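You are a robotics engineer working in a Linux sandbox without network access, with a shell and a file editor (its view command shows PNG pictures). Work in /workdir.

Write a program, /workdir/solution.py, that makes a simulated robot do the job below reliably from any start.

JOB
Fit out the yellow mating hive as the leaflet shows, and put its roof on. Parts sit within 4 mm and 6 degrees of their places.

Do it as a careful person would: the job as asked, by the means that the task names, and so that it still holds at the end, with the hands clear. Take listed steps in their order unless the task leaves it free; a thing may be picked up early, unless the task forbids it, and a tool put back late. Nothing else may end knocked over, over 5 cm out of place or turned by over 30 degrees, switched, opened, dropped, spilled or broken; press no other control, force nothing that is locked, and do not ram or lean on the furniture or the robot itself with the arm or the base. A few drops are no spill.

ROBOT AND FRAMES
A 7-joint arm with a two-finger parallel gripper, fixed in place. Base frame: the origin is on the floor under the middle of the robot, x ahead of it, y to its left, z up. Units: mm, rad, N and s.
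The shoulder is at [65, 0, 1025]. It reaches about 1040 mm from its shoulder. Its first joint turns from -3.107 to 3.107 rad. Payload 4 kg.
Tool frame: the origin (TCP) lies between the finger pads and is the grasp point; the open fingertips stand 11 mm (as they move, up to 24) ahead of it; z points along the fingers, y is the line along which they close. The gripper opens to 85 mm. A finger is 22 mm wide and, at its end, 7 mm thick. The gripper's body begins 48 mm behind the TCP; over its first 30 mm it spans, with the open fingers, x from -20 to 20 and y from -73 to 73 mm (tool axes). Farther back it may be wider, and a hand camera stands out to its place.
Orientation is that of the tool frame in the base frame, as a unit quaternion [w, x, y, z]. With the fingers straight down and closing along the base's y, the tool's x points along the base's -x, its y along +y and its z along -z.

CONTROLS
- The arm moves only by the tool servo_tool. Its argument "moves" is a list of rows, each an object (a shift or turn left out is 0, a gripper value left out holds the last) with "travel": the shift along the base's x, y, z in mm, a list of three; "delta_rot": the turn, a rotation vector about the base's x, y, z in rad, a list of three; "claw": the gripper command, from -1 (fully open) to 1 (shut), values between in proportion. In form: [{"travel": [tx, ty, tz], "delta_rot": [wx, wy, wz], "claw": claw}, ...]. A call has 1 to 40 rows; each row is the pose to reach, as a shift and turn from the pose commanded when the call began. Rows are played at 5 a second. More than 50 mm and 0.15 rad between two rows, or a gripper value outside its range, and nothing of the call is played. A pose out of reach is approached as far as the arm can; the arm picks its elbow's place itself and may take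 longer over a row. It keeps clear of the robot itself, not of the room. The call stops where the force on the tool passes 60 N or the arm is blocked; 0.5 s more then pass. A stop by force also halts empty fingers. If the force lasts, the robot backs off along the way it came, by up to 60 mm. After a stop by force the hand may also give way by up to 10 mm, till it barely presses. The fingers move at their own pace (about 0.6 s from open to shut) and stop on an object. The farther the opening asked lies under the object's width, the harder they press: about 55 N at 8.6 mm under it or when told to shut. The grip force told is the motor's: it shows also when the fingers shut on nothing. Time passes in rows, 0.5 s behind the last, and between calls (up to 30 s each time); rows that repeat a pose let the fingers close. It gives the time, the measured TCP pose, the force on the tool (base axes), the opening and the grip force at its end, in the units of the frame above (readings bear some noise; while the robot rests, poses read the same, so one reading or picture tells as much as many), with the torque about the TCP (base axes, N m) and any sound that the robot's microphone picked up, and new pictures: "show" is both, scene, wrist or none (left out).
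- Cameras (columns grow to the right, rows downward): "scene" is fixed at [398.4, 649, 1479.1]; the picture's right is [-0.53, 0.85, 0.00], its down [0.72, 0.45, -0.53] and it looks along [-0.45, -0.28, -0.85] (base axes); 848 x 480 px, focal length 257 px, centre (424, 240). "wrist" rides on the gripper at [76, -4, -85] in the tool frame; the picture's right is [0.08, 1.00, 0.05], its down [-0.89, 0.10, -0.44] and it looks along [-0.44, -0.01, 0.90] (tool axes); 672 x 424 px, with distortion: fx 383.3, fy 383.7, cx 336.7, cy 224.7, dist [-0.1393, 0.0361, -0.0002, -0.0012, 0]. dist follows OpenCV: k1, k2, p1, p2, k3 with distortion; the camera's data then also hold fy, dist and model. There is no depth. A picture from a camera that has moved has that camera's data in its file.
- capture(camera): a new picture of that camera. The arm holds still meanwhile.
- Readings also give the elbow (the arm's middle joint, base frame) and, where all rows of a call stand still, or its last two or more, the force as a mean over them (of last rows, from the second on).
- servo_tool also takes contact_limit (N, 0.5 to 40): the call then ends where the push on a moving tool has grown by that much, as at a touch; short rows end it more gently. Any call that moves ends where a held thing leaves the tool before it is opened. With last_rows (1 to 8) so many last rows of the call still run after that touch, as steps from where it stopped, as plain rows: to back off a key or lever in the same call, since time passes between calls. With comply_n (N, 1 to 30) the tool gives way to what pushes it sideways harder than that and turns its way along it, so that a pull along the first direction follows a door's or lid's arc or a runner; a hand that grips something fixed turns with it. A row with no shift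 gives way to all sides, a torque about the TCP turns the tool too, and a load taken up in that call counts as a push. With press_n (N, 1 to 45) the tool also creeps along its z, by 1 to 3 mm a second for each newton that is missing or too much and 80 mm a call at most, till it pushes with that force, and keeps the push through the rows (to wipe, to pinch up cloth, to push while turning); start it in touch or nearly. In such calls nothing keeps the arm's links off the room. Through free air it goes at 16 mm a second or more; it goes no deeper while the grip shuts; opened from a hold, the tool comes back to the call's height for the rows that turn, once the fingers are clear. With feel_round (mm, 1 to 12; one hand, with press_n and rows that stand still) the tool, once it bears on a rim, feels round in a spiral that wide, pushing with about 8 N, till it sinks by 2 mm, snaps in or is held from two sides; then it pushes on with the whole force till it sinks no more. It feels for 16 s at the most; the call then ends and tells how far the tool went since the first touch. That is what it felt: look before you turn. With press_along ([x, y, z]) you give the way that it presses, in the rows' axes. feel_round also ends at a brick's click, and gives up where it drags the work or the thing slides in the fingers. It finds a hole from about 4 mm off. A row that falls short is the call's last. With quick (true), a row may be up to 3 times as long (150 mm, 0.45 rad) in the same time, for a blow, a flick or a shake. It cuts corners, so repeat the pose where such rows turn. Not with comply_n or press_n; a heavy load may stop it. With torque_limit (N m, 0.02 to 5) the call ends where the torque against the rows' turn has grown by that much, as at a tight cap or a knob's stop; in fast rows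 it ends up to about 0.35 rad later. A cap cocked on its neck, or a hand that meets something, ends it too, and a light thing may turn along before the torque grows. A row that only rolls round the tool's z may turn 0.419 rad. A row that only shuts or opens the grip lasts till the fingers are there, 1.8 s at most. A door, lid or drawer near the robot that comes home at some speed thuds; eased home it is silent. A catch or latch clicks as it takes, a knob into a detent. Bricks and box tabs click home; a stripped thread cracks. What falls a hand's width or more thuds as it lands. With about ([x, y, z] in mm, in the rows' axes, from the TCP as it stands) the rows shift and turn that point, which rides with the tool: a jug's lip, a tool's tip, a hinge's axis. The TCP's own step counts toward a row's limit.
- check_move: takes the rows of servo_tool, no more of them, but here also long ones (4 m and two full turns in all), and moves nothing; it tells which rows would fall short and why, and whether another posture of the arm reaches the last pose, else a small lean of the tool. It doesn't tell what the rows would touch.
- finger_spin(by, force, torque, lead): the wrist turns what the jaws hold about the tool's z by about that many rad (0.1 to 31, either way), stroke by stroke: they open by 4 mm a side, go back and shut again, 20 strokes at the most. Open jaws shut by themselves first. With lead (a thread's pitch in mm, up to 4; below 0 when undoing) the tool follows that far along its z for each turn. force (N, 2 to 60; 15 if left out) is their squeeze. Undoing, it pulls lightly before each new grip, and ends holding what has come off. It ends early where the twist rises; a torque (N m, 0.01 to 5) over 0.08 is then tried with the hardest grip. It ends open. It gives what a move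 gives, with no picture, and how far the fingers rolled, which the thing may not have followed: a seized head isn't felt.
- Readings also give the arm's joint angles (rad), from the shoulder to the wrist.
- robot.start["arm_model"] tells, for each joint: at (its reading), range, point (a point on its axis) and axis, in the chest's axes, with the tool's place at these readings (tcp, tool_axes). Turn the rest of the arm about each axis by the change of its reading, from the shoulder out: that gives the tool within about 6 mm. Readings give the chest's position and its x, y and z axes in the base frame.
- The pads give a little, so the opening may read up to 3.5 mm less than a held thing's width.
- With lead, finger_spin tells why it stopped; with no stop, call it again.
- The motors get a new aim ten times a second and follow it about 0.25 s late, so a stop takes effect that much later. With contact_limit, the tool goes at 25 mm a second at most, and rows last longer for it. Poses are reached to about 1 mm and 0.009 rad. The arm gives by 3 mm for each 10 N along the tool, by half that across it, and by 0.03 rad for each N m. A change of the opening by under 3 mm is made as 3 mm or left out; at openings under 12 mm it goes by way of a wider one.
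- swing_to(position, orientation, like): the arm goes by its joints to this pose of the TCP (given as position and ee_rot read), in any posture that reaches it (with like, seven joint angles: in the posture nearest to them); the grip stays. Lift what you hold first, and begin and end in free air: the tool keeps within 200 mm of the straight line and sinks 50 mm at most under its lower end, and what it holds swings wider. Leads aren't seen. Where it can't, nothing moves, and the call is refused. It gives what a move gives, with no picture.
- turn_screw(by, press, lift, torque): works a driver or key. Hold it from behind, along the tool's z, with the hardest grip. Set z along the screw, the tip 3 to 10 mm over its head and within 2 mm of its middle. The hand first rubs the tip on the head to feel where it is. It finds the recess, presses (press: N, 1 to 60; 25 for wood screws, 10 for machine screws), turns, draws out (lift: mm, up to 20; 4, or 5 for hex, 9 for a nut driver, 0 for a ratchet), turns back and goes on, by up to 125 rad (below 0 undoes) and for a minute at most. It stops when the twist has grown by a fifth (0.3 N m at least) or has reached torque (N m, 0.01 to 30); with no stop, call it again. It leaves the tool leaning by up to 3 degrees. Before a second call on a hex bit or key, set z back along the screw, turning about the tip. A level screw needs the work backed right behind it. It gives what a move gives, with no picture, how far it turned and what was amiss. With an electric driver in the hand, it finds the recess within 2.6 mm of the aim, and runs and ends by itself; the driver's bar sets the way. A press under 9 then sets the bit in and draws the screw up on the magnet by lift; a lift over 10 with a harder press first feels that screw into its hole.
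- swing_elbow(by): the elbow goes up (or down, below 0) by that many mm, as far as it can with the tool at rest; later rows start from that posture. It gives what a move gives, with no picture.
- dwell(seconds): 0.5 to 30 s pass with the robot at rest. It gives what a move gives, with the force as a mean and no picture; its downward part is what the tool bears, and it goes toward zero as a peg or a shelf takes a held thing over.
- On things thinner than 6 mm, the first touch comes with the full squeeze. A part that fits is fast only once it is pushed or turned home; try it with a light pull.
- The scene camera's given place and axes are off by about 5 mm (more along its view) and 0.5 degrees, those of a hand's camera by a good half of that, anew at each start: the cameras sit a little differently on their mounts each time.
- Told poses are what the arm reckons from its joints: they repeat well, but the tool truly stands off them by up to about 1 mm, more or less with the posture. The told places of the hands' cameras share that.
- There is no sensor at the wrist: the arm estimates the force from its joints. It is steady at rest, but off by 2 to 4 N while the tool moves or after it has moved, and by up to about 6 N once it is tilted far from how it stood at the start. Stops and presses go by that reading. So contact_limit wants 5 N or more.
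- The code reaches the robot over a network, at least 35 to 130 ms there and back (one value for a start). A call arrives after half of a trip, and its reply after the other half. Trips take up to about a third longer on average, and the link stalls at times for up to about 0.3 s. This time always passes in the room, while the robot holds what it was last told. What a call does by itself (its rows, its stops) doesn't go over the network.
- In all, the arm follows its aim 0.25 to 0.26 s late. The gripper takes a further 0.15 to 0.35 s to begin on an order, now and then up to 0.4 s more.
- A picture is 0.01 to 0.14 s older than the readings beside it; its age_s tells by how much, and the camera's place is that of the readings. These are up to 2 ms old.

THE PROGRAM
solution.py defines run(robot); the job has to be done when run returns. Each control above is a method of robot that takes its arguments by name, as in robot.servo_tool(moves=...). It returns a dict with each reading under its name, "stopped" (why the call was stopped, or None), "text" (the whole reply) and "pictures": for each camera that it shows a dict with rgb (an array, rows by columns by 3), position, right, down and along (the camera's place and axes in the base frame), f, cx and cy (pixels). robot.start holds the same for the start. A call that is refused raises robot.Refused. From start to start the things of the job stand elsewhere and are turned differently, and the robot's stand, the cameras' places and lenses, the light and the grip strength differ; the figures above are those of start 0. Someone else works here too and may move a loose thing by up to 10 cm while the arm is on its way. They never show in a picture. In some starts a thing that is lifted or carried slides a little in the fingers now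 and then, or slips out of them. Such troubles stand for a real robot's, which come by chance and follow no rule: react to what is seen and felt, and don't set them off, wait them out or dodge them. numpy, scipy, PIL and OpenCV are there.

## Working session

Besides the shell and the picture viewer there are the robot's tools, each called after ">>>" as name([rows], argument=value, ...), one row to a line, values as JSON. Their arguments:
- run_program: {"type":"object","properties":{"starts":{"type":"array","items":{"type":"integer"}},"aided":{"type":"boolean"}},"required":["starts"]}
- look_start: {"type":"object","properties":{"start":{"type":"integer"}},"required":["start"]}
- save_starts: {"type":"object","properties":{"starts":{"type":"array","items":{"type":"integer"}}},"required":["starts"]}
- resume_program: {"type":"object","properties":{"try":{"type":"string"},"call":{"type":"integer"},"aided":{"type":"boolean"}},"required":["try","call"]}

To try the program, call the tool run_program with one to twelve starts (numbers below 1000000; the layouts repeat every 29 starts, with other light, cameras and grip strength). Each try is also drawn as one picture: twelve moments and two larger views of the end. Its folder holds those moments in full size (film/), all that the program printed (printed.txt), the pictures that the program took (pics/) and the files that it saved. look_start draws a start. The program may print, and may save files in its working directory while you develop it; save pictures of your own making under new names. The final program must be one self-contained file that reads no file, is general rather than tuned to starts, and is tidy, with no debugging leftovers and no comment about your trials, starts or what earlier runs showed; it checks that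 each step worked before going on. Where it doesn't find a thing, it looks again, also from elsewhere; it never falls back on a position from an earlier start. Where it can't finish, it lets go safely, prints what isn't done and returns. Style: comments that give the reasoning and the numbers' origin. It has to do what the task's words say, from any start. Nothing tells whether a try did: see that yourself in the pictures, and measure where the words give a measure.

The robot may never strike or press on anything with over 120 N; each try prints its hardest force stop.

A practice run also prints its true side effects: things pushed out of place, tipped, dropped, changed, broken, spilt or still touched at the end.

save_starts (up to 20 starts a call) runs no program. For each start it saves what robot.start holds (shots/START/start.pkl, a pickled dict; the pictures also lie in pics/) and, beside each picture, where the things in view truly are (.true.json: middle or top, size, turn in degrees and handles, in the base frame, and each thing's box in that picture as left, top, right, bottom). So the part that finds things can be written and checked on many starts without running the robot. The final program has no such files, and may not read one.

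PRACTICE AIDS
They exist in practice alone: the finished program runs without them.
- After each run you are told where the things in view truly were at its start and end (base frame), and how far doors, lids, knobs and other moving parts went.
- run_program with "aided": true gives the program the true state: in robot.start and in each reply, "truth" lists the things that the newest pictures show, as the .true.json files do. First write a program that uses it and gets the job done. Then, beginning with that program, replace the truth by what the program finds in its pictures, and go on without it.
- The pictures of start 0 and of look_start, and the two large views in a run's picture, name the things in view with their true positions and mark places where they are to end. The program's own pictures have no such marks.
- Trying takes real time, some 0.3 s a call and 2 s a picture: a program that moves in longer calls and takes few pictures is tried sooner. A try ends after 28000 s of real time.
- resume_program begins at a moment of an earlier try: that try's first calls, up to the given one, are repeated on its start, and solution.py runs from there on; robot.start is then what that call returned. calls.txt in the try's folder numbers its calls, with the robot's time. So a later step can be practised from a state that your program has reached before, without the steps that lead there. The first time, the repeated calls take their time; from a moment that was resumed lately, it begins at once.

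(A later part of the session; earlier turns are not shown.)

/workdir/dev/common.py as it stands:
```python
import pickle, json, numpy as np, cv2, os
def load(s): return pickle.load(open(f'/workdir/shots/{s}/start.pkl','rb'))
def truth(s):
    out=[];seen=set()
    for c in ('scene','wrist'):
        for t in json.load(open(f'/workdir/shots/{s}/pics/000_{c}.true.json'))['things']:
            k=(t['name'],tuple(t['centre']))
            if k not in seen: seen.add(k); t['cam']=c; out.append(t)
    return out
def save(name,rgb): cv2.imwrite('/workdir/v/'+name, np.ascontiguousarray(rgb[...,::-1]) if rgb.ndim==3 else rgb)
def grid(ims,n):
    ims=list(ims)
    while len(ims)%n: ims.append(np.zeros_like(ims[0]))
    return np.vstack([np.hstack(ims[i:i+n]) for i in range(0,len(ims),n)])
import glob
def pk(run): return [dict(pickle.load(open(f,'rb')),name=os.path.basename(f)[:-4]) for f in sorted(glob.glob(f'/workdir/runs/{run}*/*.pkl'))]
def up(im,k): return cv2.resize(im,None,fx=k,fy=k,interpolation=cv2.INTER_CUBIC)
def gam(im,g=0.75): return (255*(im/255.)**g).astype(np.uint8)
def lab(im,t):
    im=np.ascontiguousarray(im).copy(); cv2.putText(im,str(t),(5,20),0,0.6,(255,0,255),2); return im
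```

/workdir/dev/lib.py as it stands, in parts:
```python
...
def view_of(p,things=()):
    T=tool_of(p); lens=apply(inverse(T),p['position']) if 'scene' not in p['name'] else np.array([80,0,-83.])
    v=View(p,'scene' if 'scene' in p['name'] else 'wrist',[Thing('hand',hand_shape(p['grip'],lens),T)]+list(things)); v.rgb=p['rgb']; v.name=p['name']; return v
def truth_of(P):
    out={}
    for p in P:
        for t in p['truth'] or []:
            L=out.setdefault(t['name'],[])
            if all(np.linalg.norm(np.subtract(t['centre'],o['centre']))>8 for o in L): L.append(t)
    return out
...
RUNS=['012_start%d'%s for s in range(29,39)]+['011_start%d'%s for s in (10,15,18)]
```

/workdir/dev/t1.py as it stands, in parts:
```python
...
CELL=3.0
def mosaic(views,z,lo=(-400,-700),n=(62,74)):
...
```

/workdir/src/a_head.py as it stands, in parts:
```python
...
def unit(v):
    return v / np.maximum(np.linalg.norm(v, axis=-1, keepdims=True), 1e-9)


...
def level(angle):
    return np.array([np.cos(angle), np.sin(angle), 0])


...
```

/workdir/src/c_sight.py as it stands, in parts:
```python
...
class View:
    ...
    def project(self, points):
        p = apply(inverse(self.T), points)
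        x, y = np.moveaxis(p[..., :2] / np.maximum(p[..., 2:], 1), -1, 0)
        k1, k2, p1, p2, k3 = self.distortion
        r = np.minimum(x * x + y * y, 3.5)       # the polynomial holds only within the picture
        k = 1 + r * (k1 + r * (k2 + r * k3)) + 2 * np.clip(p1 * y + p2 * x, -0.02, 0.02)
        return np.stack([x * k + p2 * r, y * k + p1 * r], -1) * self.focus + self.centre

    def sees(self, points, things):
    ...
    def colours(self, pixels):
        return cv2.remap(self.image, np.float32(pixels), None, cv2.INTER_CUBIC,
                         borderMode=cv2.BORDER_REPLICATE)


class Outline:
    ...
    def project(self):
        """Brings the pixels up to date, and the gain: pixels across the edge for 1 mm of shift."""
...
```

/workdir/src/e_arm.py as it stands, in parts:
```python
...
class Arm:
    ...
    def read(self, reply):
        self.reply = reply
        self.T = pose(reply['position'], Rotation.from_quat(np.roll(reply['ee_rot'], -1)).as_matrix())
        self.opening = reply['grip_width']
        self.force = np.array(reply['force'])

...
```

View /workdir/v/a.png

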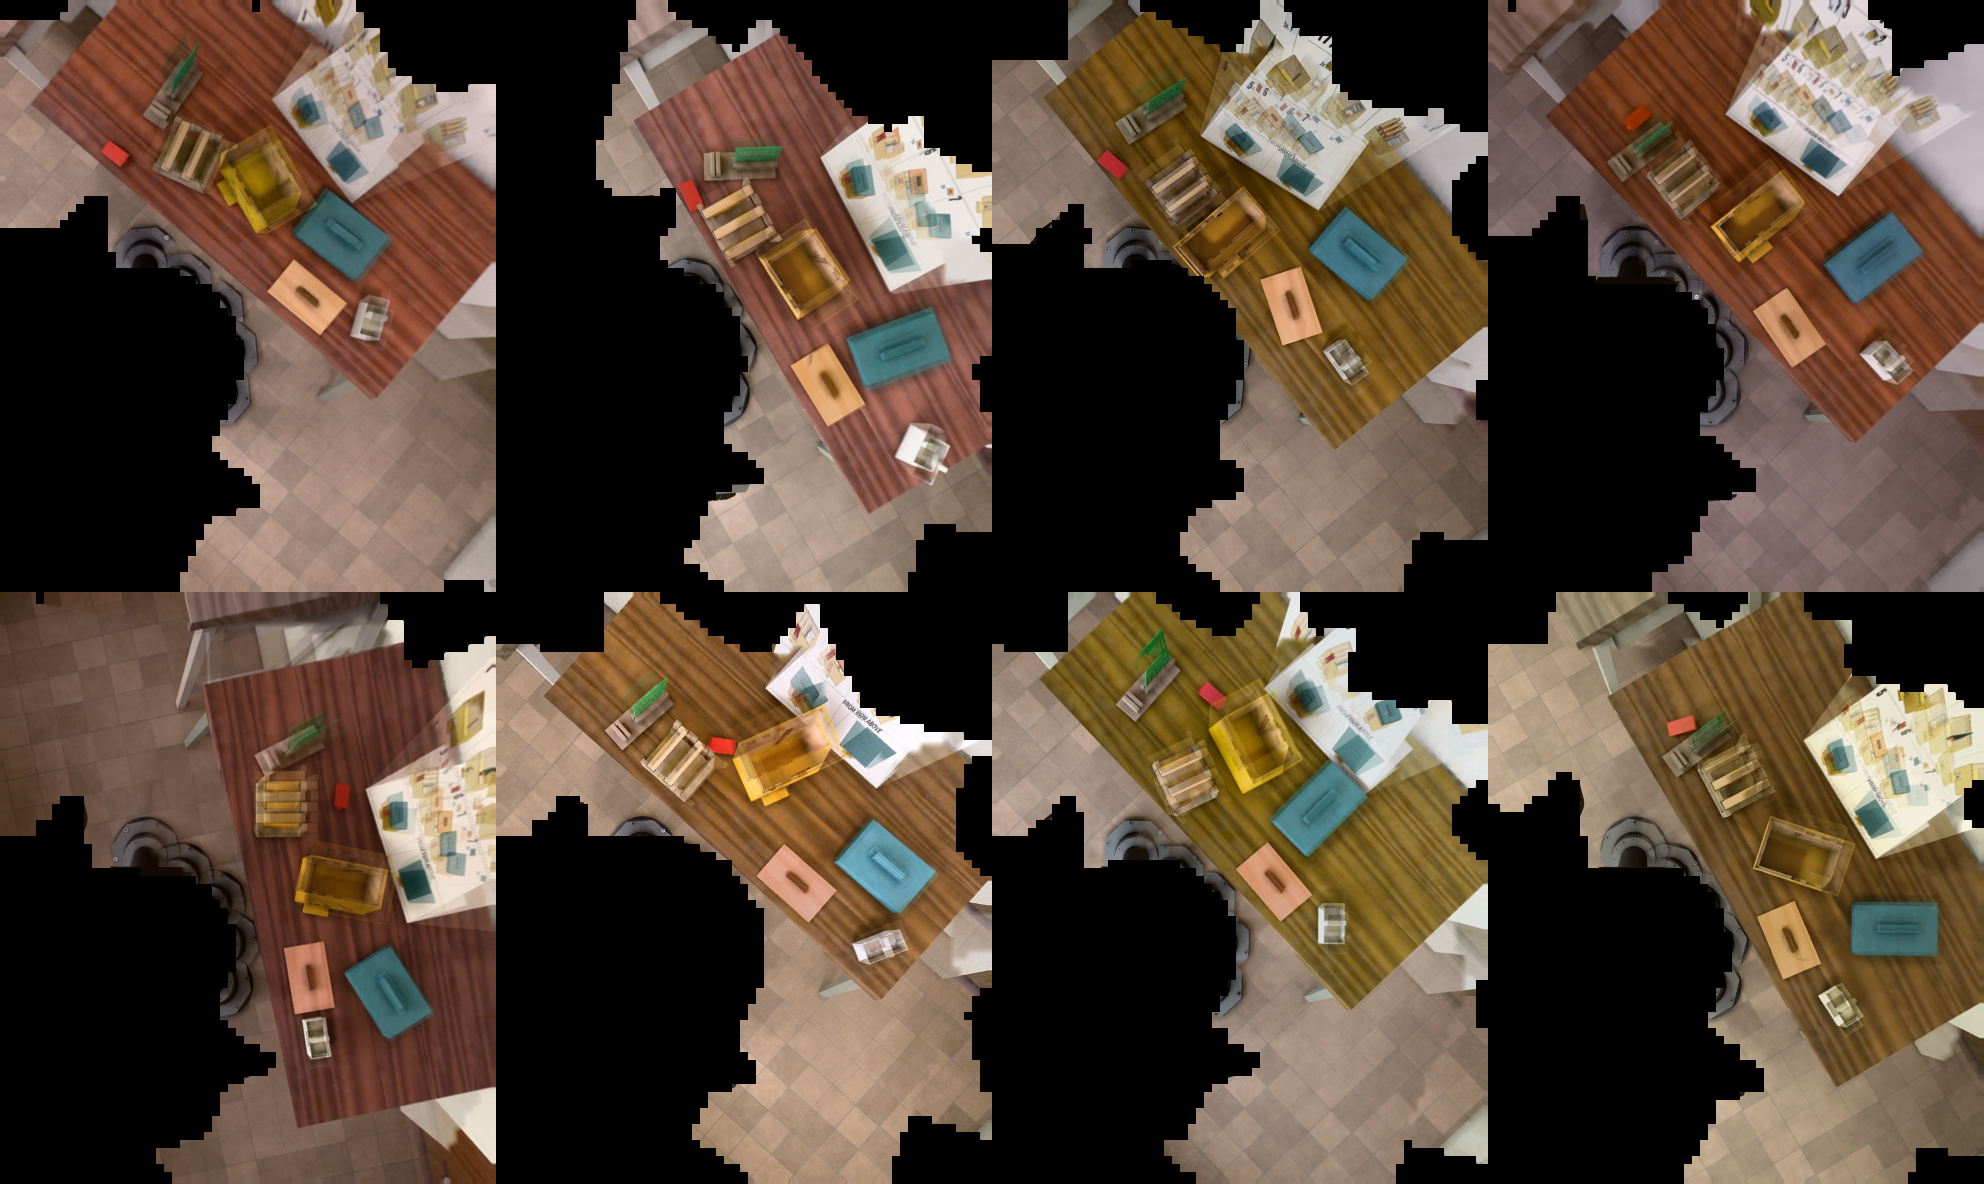

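```bash
cd /workdir/dev && cat > t2.py <<'E'
from lib import *
import time
exec(open('t1.py').read().split('ims=[]')[0].split('import time')[1])
lo=np.array([-400,-700.])
def plan_view(V,z):
    M=mosaic(V,z); W=sum(w for c,w in M); return sum(c*w[...,None] for c,w in M)/(W[...,None]+1e-9),W>1e-4
def rectangles(im,ok,tint,size,blur,count=12):
    g=cv2.GaussianBlur(im@np.float32(tint),(0,0),blur/CELL)
    ok=cv2.erode(np.uint8(ok),np.ones((9,9)))
    grad=np.dstack([cv2.Sobel(g,-1,1,0),cv2.Sobel(g,-1,0,1)])*ok[...,None]
    h,w=g.shape; N=int(np.hypot(h,w)*.9); best=np.zeros_like(g); ang=np.zeros_like(g)
    a,b=[int(round(s/2/CELL)) for s in size]
    for yaw in np.arange(0,180,5.):
        M=cv2.getRotationMatrix2D((w/2,h/2),yaw,1); M[:,2]+=(N-w)/2,(N-h)/2
        G=cv2.transform(cv2.warpAffine(grad,M,(N,N)),M[:,:2])
        gx=cv2.blur(G[...,0],(1,2*b+1)); gy=cv2.blur(G[...,1],(2*a+1,1))
        s=sum(np.sqrt(np.maximum(k*np.roll(q,k*n,ax),0)) for q,n,ax in ((gx,a,1),(gy,b,0)) for k in SIDES)
        s=cv2.warpAffine(s,M,(w,h),flags=cv2.WARP_INVERSE_MAP|cv2.INTER_LINEAR)
        ang[s>best]=yaw; best=np.maximum(best,s)
    out=[]
    for _ in range(count):
        _,s,_,p=cv2.minMaxLoc(best); out.append((lo+np.array(p)*CELL,ang[p[::-1]],s)); cv2.circle(best,p,int(min(size)*.5/CELL+6),0,-1)
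    return out
SP={'hive roof':((244,159),35,(-2,1,1),4),'crown board':((213,128),5,(1,1,1),4),'hive body':((224,139),110,(1,1,-1),6),'fondant feeder':((58,110),70,(0,0,1),4),
 'wax frame':((22,129),109,(1,1,0),3),'slotted block':((80,210),6,(-.7,0,1),4),'entrance slide':((44,82),10,(1,-1,0),3)}
if __name__=='__main__':
  for r in RUNS:
    P=pk(r); V=[view_of(p) for p in P if 'survey' in p['name']]; T=truth_of(P)
    tz=T['hive body'][0]['foot_top_z'][0]; row=[]; t0=time.time()
    for n,(size,z,tint,blur) in SP.items():
        if n not in T: row.append('-'); continue
        C=rectangles(*plan_view(V,tz+z*.96),tint,np.array(size)*.96,blur)
        res=[]
        for t in T[n]:
            c=np.array(t['centre'][:2])+(level(np.radians(t['yaw']+90))[:2]*14.5 if n=='hive body' else 0)
            d=[np.linalg.norm(p-c) for p,_,_ in C]; i=int(np.argmin(d)); res.append('%d:%d/%d'%(i,d[i],(C[i][1]-t['yaw']+90)%180-90))
        row.append(n.split()[1][:4]+' '+','.join(res)+' (%.2f)'%(C[len(res)][2]/C[0][2]))
    print(r[-2:],' | '.join(row),round(time.time()-t0,1))
E
python t2.py
```

```text
29 roof 0:3/3 (0.53) | boar 0:3/0 (0.59) | body 1:50/20 (0.99) | feed 3:125/-25 (0.88) | fram 2:5/0,0:3/0,1:3/0 (0.74) | bloc 0:3/0 (0.75) | slid 0:3/-3 (0.69) 2.2
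30 roof 0:10/5 (0.69) | boar 0:6/4 (0.90) | body 1:20/-3 (0.89) | feed 1:26/-90 (0.73) | fram 1:5/1,0:5/1,2:5/1 (0.85) | bloc 8:6/-2 (0.95) | slid 0:7/2 (0.55) 2.3
31 roof 0:5/-4 (0.65) | boar 0:4/2 (0.69) | body 3:33/85 (0.92) | feed 4:9/0 (0.98) | fram 2:5/-1,1:5/-1,0:5/-1 (0.73) | bloc 0:7/2 (0.76) | slid 0:7/1 (0.50) 2.2
32 roof 0:10/2 (0.62) | boar 0:2/0 (0.69) | body 6:61/-3 (0.91) | feed 5:31/-37 (0.99) | fram 2:4/2,1:3/2,0:4/2 (0.79) | bloc 0:4/-2 (0.89) | slid 0:3/-7 (0.60) 2.6
33 roof 0:4/-3 (0.48) | boar 0:3/0 (0.64) | body 0:28/16 (0.87) | feed 0:4/1 (0.84) | fram 2:3/-1,1:4/-1,0:5/-1 (0.87) | bloc 5:3/-2 (0.96) | slid 0:6/7 (0.49) 3.5
34 roof 0:5/1 (0.55) | boar 0:4/1 (0.69) | body 0:22/1 (0.87) | feed 2:29/-16 (0.90) | fram 2:4/1,1:5/1,0:3/1 (0.75) | bloc 0:4/-2 (0.77) | slid 0:6/-7 (0.47) 2.7
35 roof 0:2/0 (0.57) | boar 0:2/0 (0.74) | body 1:54/-83 (1.00) | feed 3:3/0 (0.92) | fram 1:2/0,2:2/0,0:1/0 (0.76) | bloc 0:2/2 (0.74) | slid 0:4/-8 (0.51) 2.7
36 roof 0:7/1 (0.48) | boar 0:5/2 (0.69) | body 4:34/-2 (0.99) | feed 1:0/-2 (0.97) | fram 0:5/2,1:4/2,2:3/2 (0.77) | bloc 0:4/-1 (0.78) | slid 0:4/4 (0.59) 2.5
37 roof 0:10/-2 (0.46) | boar 0:2/-2 (0.66) | body 10:58/89 (0.92) | feed 0:12/-1 (0.99) | fram 2:9/-3,1:6/-3,0:6/-3 (0.84) | bloc 0:7/-1 (0.82) | slid 0:6/-3 (0.53) 2.4
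38 roof 0:11/-2 (0.47) | boar 0:5/2 (0.74) | body 5:68/-10 (0.98) | feed 0:10/-1 (0.94) | fram 2:3/-2,0:6/-2,1:3/-2 (0.88) | bloc 0:7/-2 (0.76) | slid 0:7/7 (0.75) 2.3
10 roof 0:4/-1 (0.47) | boar 0:1/0 (0.75) | body 0:55/88 (0.95) | feed 0:2/1 (0.90) | fram 1:3/1,0:3/1,2:5/1 (0.72) | bloc 0:13/1 (0.81) | slid 0:2/-4 (0.63) 2.1
15 roof 0:7/1 (0.48) | boar 0:5/1 (0.84) | body 2:58/89 (0.96) | feed 3:32/-38 (0.92) | fram 2:4/-1,0:5/-1,1:6/-1 (0.83) | bloc 0:3/1 (0.85) | slid 0:7/-2 (0.54) 2.2
18 roof 0:3/-3 (0.48) | boar 0:1/-2 (0.69) | body 0:78/-17 (0.88) | feed 0:2/-2 (0.79) | fram 2:3/-2,0:4/-2,1:4/-2 (0.72) | bloc 0:3/-2 (0.75) | slid 0:5/0 (0.57) 2.7
```

```bash
cd /workdir/dev && cat > t3.py <<'E'
from lib import *
import time
CELL=3.0
lo=np.array([-400,-700.])
def plan_view(views,z,n=(62,74)):
    ij=np.stack(np.meshgrid(np.arange(n[0]),np.arange(n[1])),-1)
    pts=np.dstack([lo+(ij*8+3.5)*CELL,np.full(ij.shape[:2],z)])
    C=E=W=0
    big=lambda a,k: cv2.resize(np.float32(a),None,fx=k,fy=k)
    for v in views:
        w=v.sees(pts.reshape(-1,3),v.things[:1]).reshape(ij.shape[:2])
        w=big(w,8)**4*big(unit(pts-v.T[:3,3])[...,2]**6,8)
        c=v.colours(big(v.project(pts),16))
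        gx,gy=cv2.Sobel(c,-1,1,0)/8,cv2.Sobel(c,-1,0,1)/8
        xx,yy,xy=[cv2.transform(a,np.ones((1,3))) for a in (gx*gx,gy*gy,gx*gy)]
        e=np.dstack([xx-yy,2*xy])/(xx+yy+.12**2)[...,None]
        C=C+big(c,.5)*w[...,None]; E=E+big(e,.5)*w[...,None]; W=W+w
    return C/(W[...,None]+1e-9),E/(W[...,None]+3e-3),W>1e-4
def rectangles(im,E,ok,tint,size,count=12):
    E=cv2.GaussianBlur(E,(0,0),4/CELL); g=im@np.float32(tint); g=np.where(ok,g-np.median(g[ok]),0)
    F=np.dstack([E,g]).astype(np.float32)
    h,w=g.shape; N=int(np.hypot(h,w)*.9); best=np.zeros_like(g); ang=np.zeros_like(g)
    a,b=[int(round(s/2/CELL)) for s in size]
    for yaw in np.arange(0,180,5.):
        M=cv2.getRotationMatrix2D((w/2,h/2),yaw,1); M[:,2]+=(N-w)/2,(N-h)/2
        G=cv2.warpAffine(F,M,(N,N)); e=G[...,0]*np.float32(np.cos(np.radians(2*yaw)))+G[...,1]*np.float32(np.sin(np.radians(2*yaw)))
        gx=np.sqrt(np.maximum(cv2.blur(e,(1,2*b+1)),0)); gy=np.sqrt(np.maximum(cv2.blur(-e,(2*a+1,1)),0))
        s=sum(np.roll(q,k*n,ax) for q,n,ax in ((gx,a,1),(gy,b,0)) for k in SIDES)
        c=cv2.blur(G[...,2],(2*a+1,2*b+1)); 
        s=s*s*np.sqrt(np.maximum(c-MIX*cv2.blur(G[...,2],(2*a+25,2*b+25)),0))
        s=cv2.warpAffine(s,M,(w,h),flags=cv2.WARP_INVERSE_MAP|cv2.INTER_LINEAR)
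        ang[s>best]=yaw; best=np.maximum(best,s)
    out=[]
    for _ in range(count):
        _,s,_,p=cv2.minMaxLoc(best); out.append((lo+np.array(p)*CELL,ang[p[::-1]],s)); cv2.circle(best,p,int(min(size)*.5/CELL+6),0,-1)
    return out
import sys
MIX=float(sys.argv[1])
SP={'hive roof':((244,159),35,(-2,1,1)),'crown board':((213,128),5,(1,1,0)),'hive body':((214,129),113,(1,1,-1.5)),'fondant feeder':((56,108),70,(-.5,0,1)),
 'wax frame':((22,129),109,(1,1,0)),'slotted block':((80,210),6,(-.8,0,1)),'entrance slide':((44,82),10,(1,-1,0))}
if __name__=='__main__':
  for r in RUNS:
    P=pk(r); V=[view_of(p) for p in P if 'survey' in p['name']]; T=truth_of(P)
    tz=T['hive body'][0]['foot_top_z'][0]; row=[]; t0=time.time()
    for n,(size,z,tint) in SP.items():
        if n not in T: row.append('-'); continue
        C=rectangles(*plan_view(V,tz+z*.96),tint,np.array(size)*.96)
        res=[]
        for t in T[n]:
            c=np.array(t['centre'][:2])+(level(np.radians(t['yaw']+90))[:2]*14.5 if n=='hive body' else 0)
            d=[np.linalg.norm(p-c) for p,_,_ in C]; i=int(np.argmin(d)); res.append('%d:%d/%d'%(i,d[i],(C[i][1]-t['yaw']+90)%180-90))
        row.append(n.split()[1][:4]+' '+','.join(res)+' (%.2f)'%(C[len(res)][2]/C[0][2]))
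    print(r[-2:],' | '.join(row),round(time.time()-t0,1))
E
python t3.py 1
```

```text
29 roof 0:3/-2 (0.19) | boar 0:3/0 (0.31) | body 0:10/0 (0.47) | feed 0:4/0 (0.50) | fram 2:4/0,0:3/0,1:3/0 (0.51) | bloc 1:3/0 (0.99) | slid 0:4/2 (0.48) 3.9
30 roof 0:11/0 (0.46) | boar 0:6/-1 (0.54) | body 0:3/2 (0.54) | feed 1:18/0 (0.81) | fram 0:3/1,2:3/1,3:6/1 (0.89) | bloc 6:34/3 (0.86) | slid 0:7/2 (0.46) 3.7
31 roof 0:8/1 (0.29) | boar 0:7/2 (0.29) | body 0:21/5 (0.62) | feed 0:5/0 (0.43) | fram 3:5/-1,2:5/-1,1:5/-1 (0.84) | bloc 1:29/-3 (0.96) | slid 0:7/1 (0.29) 3.8
32 roof 0:6/2 (0.31) | boar 0:2/0 (0.35) | body 0:8/2 (1.00) | feed 0:4/-2 (0.46) | fram 1:5/2,2:4/-3,0:4/2 (0.82) | bloc 2:2/3 (0.91) | slid 0:3/-7 (0.38) 3.8
33 roof 0:2/-3 (0.19) | boar 0:3/0 (0.31) | body 0:5/1 (0.30) | feed 0:2/1 (0.31) | fram 0:3/-1,2:4/-1,1:5/-1 (0.79) | bloc 9:6/-2 (0.74) | slid 0:6/7 (0.35) 3.9
34 roof 0:2/1 (0.22) | boar 0:4/1 (0.46) | body 0:9/1 (0.28) | feed 0:4/-1 (0.40) | fram 1:2/1,2:2/1,0:3/1 (0.55) | bloc 10:33/-2 (1.00) | slid 0:6/-2 (0.22) 3.8
35 roof 0:2/0 (0.29) | boar 0:2/0 (0.44) | body 0:11/2 (0.50) | feed 0:0/0 (0.38) | fram 0:2/0,2:2/0,1:1/0 (0.54) | bloc 0:1/-3 (0.71) | slid 0:4/-8 (0.35) 3.6
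36 roof 0:3/1 (0.22) | boar 0:4/-3 (0.34) | body 0:9/-2 (0.96) | feed 0:3/-2 (0.35) | fram 0:2/2,2:4/2,1:4/-3 (0.59) | bloc 1:40/-1 (1.00) | slid 0:4/4 (0.21) 3.7
37 roof 0:10/-2 (0.27) | boar 0:2/-2 (0.38) | body 1:29/-1 (0.93) | feed 0:5/-1 (0.42) | fram 0:9/2,2:8/2,1:6/2 (0.56) | bloc 1:4/-1 (0.97) | slid 0:6/-3 (0.32) 3.9
38 roof 0:7/-2 (0.25) | boar 0:5/2 (0.34) | body 0:5/-5 (0.84) | feed 0:6/-1 (0.41) | fram 1:3/-2,2:6/-2,0:6/-2 (0.54) | bloc 0:7/-2 (0.90) | slid 0:7/2 (0.72) 3.7
10 roof 0:2/-1 (0.24) | boar 0:1/0 (0.34) | body 0:35/-2 (0.61) | feed 0:1/1 (0.41) | fram 1:5/1,2:3/1,0:2/1 (0.72) | bloc 5:20/1 (0.85) | slid 0:2/-4 (0.28) 3.6
15 roof 0:7/1 (0.20) | boar 0:5/1 (0.32) | body 0:42/4 (0.76) | feed 0:6/-3 (0.61) | fram 1:4/-1,2:5/-1,0:3/-1 (0.59) | bloc 0:3/1 (0.87) | slid 0:7/-7 (0.43) 3.5
18 roof 0:3/-3 (0.22) | boar 0:2/-2 (0.35) | body 6:204/-17 (0.99) | feed 0:2/-2 (0.39) | fram 1:3/-2,2:4/-2,0:4/-2 (0.47) | bloc 0:3/-2 (0.70) | slid 0:5/0 (0.72) 3.5
```

```bash
cd /workdir/dev && cat > t4.py <<'E'
exec(open('t3.py').read().split('def rectangles')[0])
import sys
LAM,POW,PAD_=map(float,sys.argv[1:4])
def rectangles(im,E,ok,tint,size,count=12):
    g=im@np.float32(tint); g=np.float32(np.where(ok,g-np.median(g[ok]),0))
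    F=cv2.GaussianBlur(np.dstack([E,g]).astype(np.float32),(0,0),4/CELL)
    h,w=g.shape; N=int(np.hypot(h,w)*.9); best=np.zeros_like(g); ang=np.zeros_like(g)
    a,b=[int(round(s/2/CELL)) for s in size]
    for yaw in np.arange(0,180,5.):
        M=cv2.getRotationMatrix2D((w/2,h/2),yaw,1); M[:,2]+=(N-w)/2,(N-h)/2
        G=cv2.warpAffine(F,M,(N,N)); e=G[...,0]*np.float32(np.cos(np.radians(2*yaw)))+G[...,1]*np.float32(np.sin(np.radians(2*yaw)))
        t=np.ascontiguousarray(G[...,2]); s=0
        for ax,n,box,sg in ((1,a,(1,2*b+1),1),(0,b,(2*a+1,1),-1)):
            u=cv2.blur(sg*e,box); d=cv2.blur(cv2.Sobel(t,-1,ax,1-ax),box)
            for k in SIDES: s=s+np.roll(np.sqrt(np.maximum(u+k*LAM*d,0)),k*n,ax)
        c=cv2.blur(np.maximum(t,0),(2*a+int(PAD_),2*b+int(PAD_)))
        s=s*s*np.maximum(c,0)**POW
        s=cv2.warpAffine(s,M,(w,h),flags=cv2.WARP_INVERSE_MAP|cv2.INTER_LINEAR)
        ang[s>best]=yaw; best=np.maximum(best,s)
    out=[]
    for _ in range(count):
        _,s,_,p=cv2.minMaxLoc(best); out.append((lo+np.array(p)*CELL,ang[p[::-1]],s)); cv2.circle(best,p,int(min(size)*.3/CELL+6),0,-1)
    return out
SP={'hive roof':((244,159),35,(-1,.5,.5)),'crown board':((213,128),5,(.4,.4,.2)),'hive body':((214,129),113,(.5,.7,-1)),'fondant feeder':((56,108),70,(-.5,0,1)),
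 'wax frame':((22,129),109,(.5,.5,0)),'slotted block':((80,210),6,(-1.2,0,1.7)),'entrance slide':((44,82),10,(1,-1,0))}
exec("if __name__"+open('t3.py').read().split("if __name__")[1].replace("row.append(n.split()[1][:4]","if n[:5] not in ('crown','entra') and n!='hive roof' or i: row.append(n.split()[1][:4]"))
E
python t4.py .4 .5 9 > o1 & python t4.py .8 .5 9 >o2; wait; cat o1; echo; cat o2
```

```text
29 body 0:13/0 (0.64) | feed 5:4/0 (0.99) | fram 2:4/0,0:3/0,1:3/0 (0.77) | bloc 10:499/80 (0.79) 5.8
30 body 0:16/2 (0.59) | feed 2:26/85 (0.67) | fram 1:5/1,0:5/1,2:5/1 (0.83) | bloc 6:348/33 (0.85) 6.0
31 body 0:20/0 (0.76) | feed 11:234/20 (0.97) | fram 2:5/-1,0:5/-1,1:5/-1 (0.62) | bloc 10:262/-63 (0.85) 5.7
32 body 0:8/2 (0.58) | feed 1:5/-2 (0.77) | fram 2:5/2,1:4/-3,0:4/2 (0.71) | bloc 7:364/-72 (0.91) 6.1
33 body 0:7/1 (0.49) | feed 0:4/1 (0.74) | fram 0:3/-1,1:4/-1,2:5/-1 (0.62) | bloc 11:346/3 (0.82) 5.6
34 body 0:13/1 (0.62) | feed 1:7/-1 (0.96) | fram 2:2/1,1:2/1,0:3/1 (0.66) | bloc 6:490/8 (0.87) 5.5
35 body 0:14/2 (0.67) | feed 6:3/0 (0.96) | fram 1:2/0,2:2/0,0:1/0 (0.54) | bloc 8:440/-3 (0.96) 5.4
36 body 0:9/-2 (0.45) | feed 4:0/-2 (0.94) | fram 0:2/2,1:4/2,2:3/-3 (0.74) | bloc 6:411/89 (0.96) 5.3
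37 body 0:3/-1 (0.77) | feed 3:2/-1 (0.85) | fram 0:9/2,1:8/2,2:6/-3 (0.88) | bloc 9:477/-1 (0.86) 5.3
38 body 0:14/0 (0.73) | feed 1:6/-1 (0.94) | fram 2:3/-2,1:6/-2,0:6/-2 (0.76) | bloc 8:442/-2 (0.83) 5.3
10 body 0:13/3 (0.60) | feed 2:2/1 (0.88) | fram 2:2/1,1:3/1,0:5/1 (0.65) | bloc 9:383/-19 (0.86) 5.4
15 body 0:18/-1 (0.86) | feed 10:4/2 (0.90) | fram 3:4/-1,4:5/-1,1:3/-1 (0.91) | bloc 8:660/-24 (0.86) 5.4
18 body 7:143/63 (1.00) | feed 0:2/-2 (0.77) | fram 2:3/-2,0:4/-2,1:4/-2 (0.66) | bloc 11:337/18 (0.83) 5.3

29 body 0:15/0 (0.73) | feed 10:179/70 (0.88) | fram 2:4/0,0:3/0,1:3/0 (0.76) | bloc 11:497/75 (0.80) 5.8
30 body 0:18/2 (0.71) | feed 2:23/85 (0.56) | fram 1:5/1,0:5/1,2:5/1 (0.78) | bloc 5:348/33 (0.84) 5.9
31 body 0:22/0 (0.81) | feed 10:227/15 (0.97) | fram 2:5/-1,0:5/-1,1:5/-1 (0.56) | bloc 11:233/22 (0.87) 5.6
32 body 0:11/2 (0.70) | feed 1:34/83 (0.74) | fram 2:5/2,0:4/-3,1:4/2 (0.85) | bloc 9:364/-72 (0.93) 6.1
33 body 0:25/-4 (0.46) | feed 1:4/1 (0.96) | fram 0:3/-1,1:4/-1,2:5/-1 (0.77) | bloc 11:346/3 (0.84) 5.5
34 body 0:15/1 (0.63) | feed 3:10/4 (0.92) | fram 2:2/1,1:2/1,0:3/1 (0.65) | bloc 7:490/8 (0.91) 5.6
35 body 0:14/2 (0.71) | feed 7:3/0 (1.00) | fram 1:2/0,2:2/0,0:1/0 (0.60) | bloc 9:443/-3 (0.89) 5.4
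36 body 0:12/-2 (0.52) | feed 6:230/-37 (0.99) | fram 0:2/2,1:2/2,2:3/-3 (0.76) | bloc 7:411/89 (0.96) 5.4
37 body 0:35/-1 (0.55) | feed 4:2/-1 (0.89) | fram 1:9/2,2:8/2,3:6/-3 (0.95) | bloc 10:477/-1 (0.83) 5.4
38 body 0:18/0 (0.85) | feed 1:6/-1 (0.91) | fram 2:3/-2,0:6/-2,1:6/-2 (0.79) | bloc 9:442/-2 (0.86) 5.4
10 body 0:16/3 (0.78) | feed 6:2/1 (0.97) | fram 2:2/1,1:3/1,0:5/1 (0.65) | bloc 10:383/-19 (0.87) 5.4
15 body 1:20/-1 (0.98) | feed 9:200/17 (0.84) | fram 8:4/-1,5:5/-1,2:3/-1 (0.81) | bloc 6:660/-24 (0.83) 5.4
18 body 7:143/63 (0.98) | feed 0:2/-2 (0.87) | fram 2:3/-2,0:4/-2,1:4/-2 (0.75) | bloc 10:340/8 (0.82) 5.2
```

```bash
cd /workdir/dev && cat > t5.py <<'E'
exec(open('t3.py').read().split('def rectangles')[0])
ims=[]
for r in ('011_start18','012_start37'):
    P=pk(r); V=[view_of(p) for p in P if 'survey' in p['name']]; T=truth_of(P)
    print(T['hive body'])
    im,E,ok=plan_view(V,T['hive body'][0]['foot_top_z'][1])
    ims.append(np.clip(np.exp(im)-25,0,255).astype(np.uint8)[::-1][:400])
    ims.append(np.clip(np.dstack([E*200+128,np.linalg.norm(E,axis=2)*255]),0,255).astype(np.uint8)[::-1][:400])
    ims.append(np.clip(np.dstack([im@[.5,.7,-1]*100]*3),0,255).astype(np.uint8)[::-1][:400])
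save('a.png',grid(ims,3))
E
python t5.py
```

```text
[{'name': 'hive body', 'centre': [493.0, 405.0, 796.0], 'size': [210.0, 159.0, 109.0], 'yaw': 152.0, 'tilt': 0, 'foot_top_z': [742.0, 851.0]}]
[{'name': 'hive body', 'centre': [489.0, 439.0, 800.0], 'size': [210.0, 158.0, 109.0], 'yaw': 151.0, 'tilt': 0, 'foot_top_z': [746.0, 854.0]}]
```

View /workdir/v/a.png

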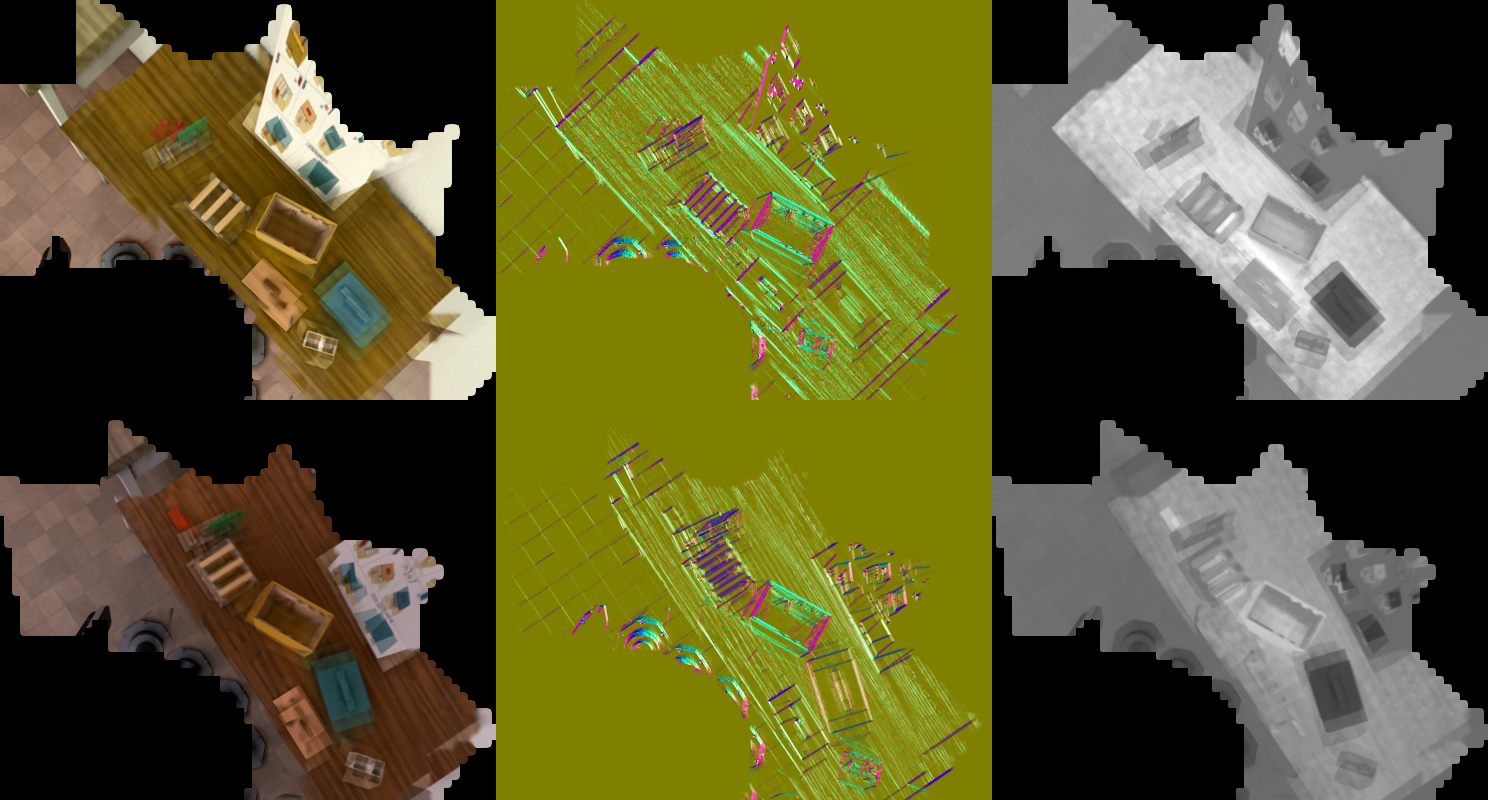

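```bash
cd /workdir/dev && sed -i 's/c=cv2.blur(np.maximum(t,0),(2\*a+int(PAD_),2\*b+int(PAD_)))/c=PAD_+np.maximum(cv2.blur(t,(2*a+1,2*b+1))-cv2.blur(t,(2*a+25,2*b+25)),0)/; s/(.5,.7,-1)/(0,0,0)/; s/(-1.2,0,1.7)/(-.7,0,1)/' t4.py && (python t4.py .4 .5 .01 > o1 & python t4.py 1 .5 .003 >o2; wait; cat o1; echo; cat o2)
```

```text
29 body 0:6/0 (0.47) | feed 1:4/0 (0.96) | fram 2:1/0,0:3/0,1:3/0 (0.48) | bloc 0:3/0 (0.89) 5.7
30 body 0:2/-3 (0.54) | feed 2:26/85 (0.54) | fram 1:5/1,0:5/1,2:5/1 (0.73) | bloc 8:10/3 (0.83) 5.6
31 body 0:7/0 (0.48) | feed 0:4/0 (0.99) | fram 2:5/-1,1:5/-1,0:5/-1 (0.58) | bloc 0:7/2 (0.74) 5.5
32 body 0:4/2 (0.50) | feed 2:4/3 (0.95) | fram 0:5/2,1:4/-3,2:4/2 (0.53) | bloc 2:2/3 (0.88) 5.2
33 body 0:5/1 (0.36) | feed 0:4/1 (0.48) | fram 0:3/-1,2:4/-1,1:5/-1 (0.64) | bloc 11:346/3 (0.80) 5.3
34 body 0:6/1 (0.52) | feed 1:7/-1 (1.00) | fram 1:2/1,2:2/1,0:3/1 (0.41) | bloc 0:6/-2 (0.86) 5.4
35 body 0:5/2 (0.54) | feed 0:3/0 (0.94) | fram 0:2/0,2:2/0,1:1/0 (0.49) | bloc 0:2/2 (0.57) 5.4
36 body 0:3/-2 (0.49) | feed 0:0/-2 (0.60) | fram 0:2/2,1:2/2,2:3/2 (0.39) | bloc 0:4/-1 (0.93) 5.7
37 body 0:3/-1 (0.46) | feed 1:2/-1 (0.82) | fram 0:9/2,2:8/2,1:6/-3 (0.57) | bloc 0:4/-1 (0.91) 5.5
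38 body 0:4/0 (0.47) | feed 1:6/-1 (0.97) | fram 2:3/-2,1:6/-2,0:6/-2 (0.60) | bloc 0:7/-2 (0.70) 5.6
10 body 0:4/-2 (0.48) | feed 0:2/1 (0.53) | fram 2:3/1,1:3/1,0:5/1 (0.54) | bloc 0:13/1 (0.99) 5.5
15 body 0:4/-1 (0.48) | feed 0:4/2 (0.97) | fram 1:4/-1,2:5/-1,0:3/-1 (0.58) | bloc 0:3/1 (0.78) 5.4
18 body 0:4/-2 (0.49) | feed 0:2/-2 (0.56) | fram 2:3/-2,1:4/-2,0:4/-2 (0.41) | bloc 0:3/-2 (0.58) 5.6

29 body 0:6/0 (0.47) | feed 1:24/-85 (0.83) | fram 2:3/0,0:3/0,1:3/0 (0.46) | bloc 0:3/0 (0.78) 5.7
30 body 0:2/-3 (0.54) | feed 1:23/85 (0.45) | fram 2:5/1,0:5/1,1:5/1 (0.66) | bloc 5:348/33 (0.82) 5.8
31 body 0:7/0 (0.48) | feed 3:9/0 (0.73) | fram 2:5/-1,1:5/-1,0:5/-1 (0.46) | bloc 0:7/2 (0.69) 5.6
32 body 0:4/2 (0.50) | feed 5:2/3 (0.97) | fram 0:5/2,1:4/-3,2:4/-3 (0.46) | bloc 3:2/3 (0.87) 5.4
33 body 0:5/1 (0.36) | feed 0:4/1 (0.63) | fram 0:3/-1,2:4/-1,1:5/-1 (0.71) | bloc 11:346/3 (0.80) 5.3
34 body 0:6/1 (0.52) | feed 1:10/4 (0.88) | fram 1:2/1,2:5/1,0:3/1 (0.46) | bloc 0:6/-2 (0.73) 5.4
35 body 0:5/2 (0.54) | feed 2:3/0 (1.00) | fram 0:2/0,2:2/0,1:1/0 (0.51) | bloc 0:2/2 (0.53) 5.5
36 body 0:3/-2 (0.49) | feed 0:25/-2 (0.81) | fram 0:2/2,1:2/2,2:3/2 (0.43) | bloc 0:4/-1 (0.88) 5.8
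37 body 0:3/-1 (0.46) | feed 1:2/-1 (0.76) | fram 0:9/2,2:8/2,1:6/-3 (0.69) | bloc 0:4/-1 (0.86) 5.5
38 body 0:4/0 (0.47) | feed 1:6/-1 (0.93) | fram 2:3/-2,1:6/-2,0:6/-2 (0.65) | bloc 0:7/-2 (0.62) 5.8
10 body 0:4/-2 (0.48) | feed 0:2/1 (0.58) | fram 2:3/1,1:3/1,0:5/1 (0.52) | bloc 0:13/1 (0.85) 5.7
15 body 0:4/-1 (0.48) | feed 2:4/2 (0.96) | fram 1:4/-1,2:5/-1,0:3/-1 (0.58) | bloc 0:3/1 (0.74) 5.4
18 body 0:4/-2 (0.49) | feed 0:2/-2 (0.64) | fram 2:3/-2,1:4/-2,0:4/-2 (0.43) | bloc 0:3/-2 (0.54) 5.2
```

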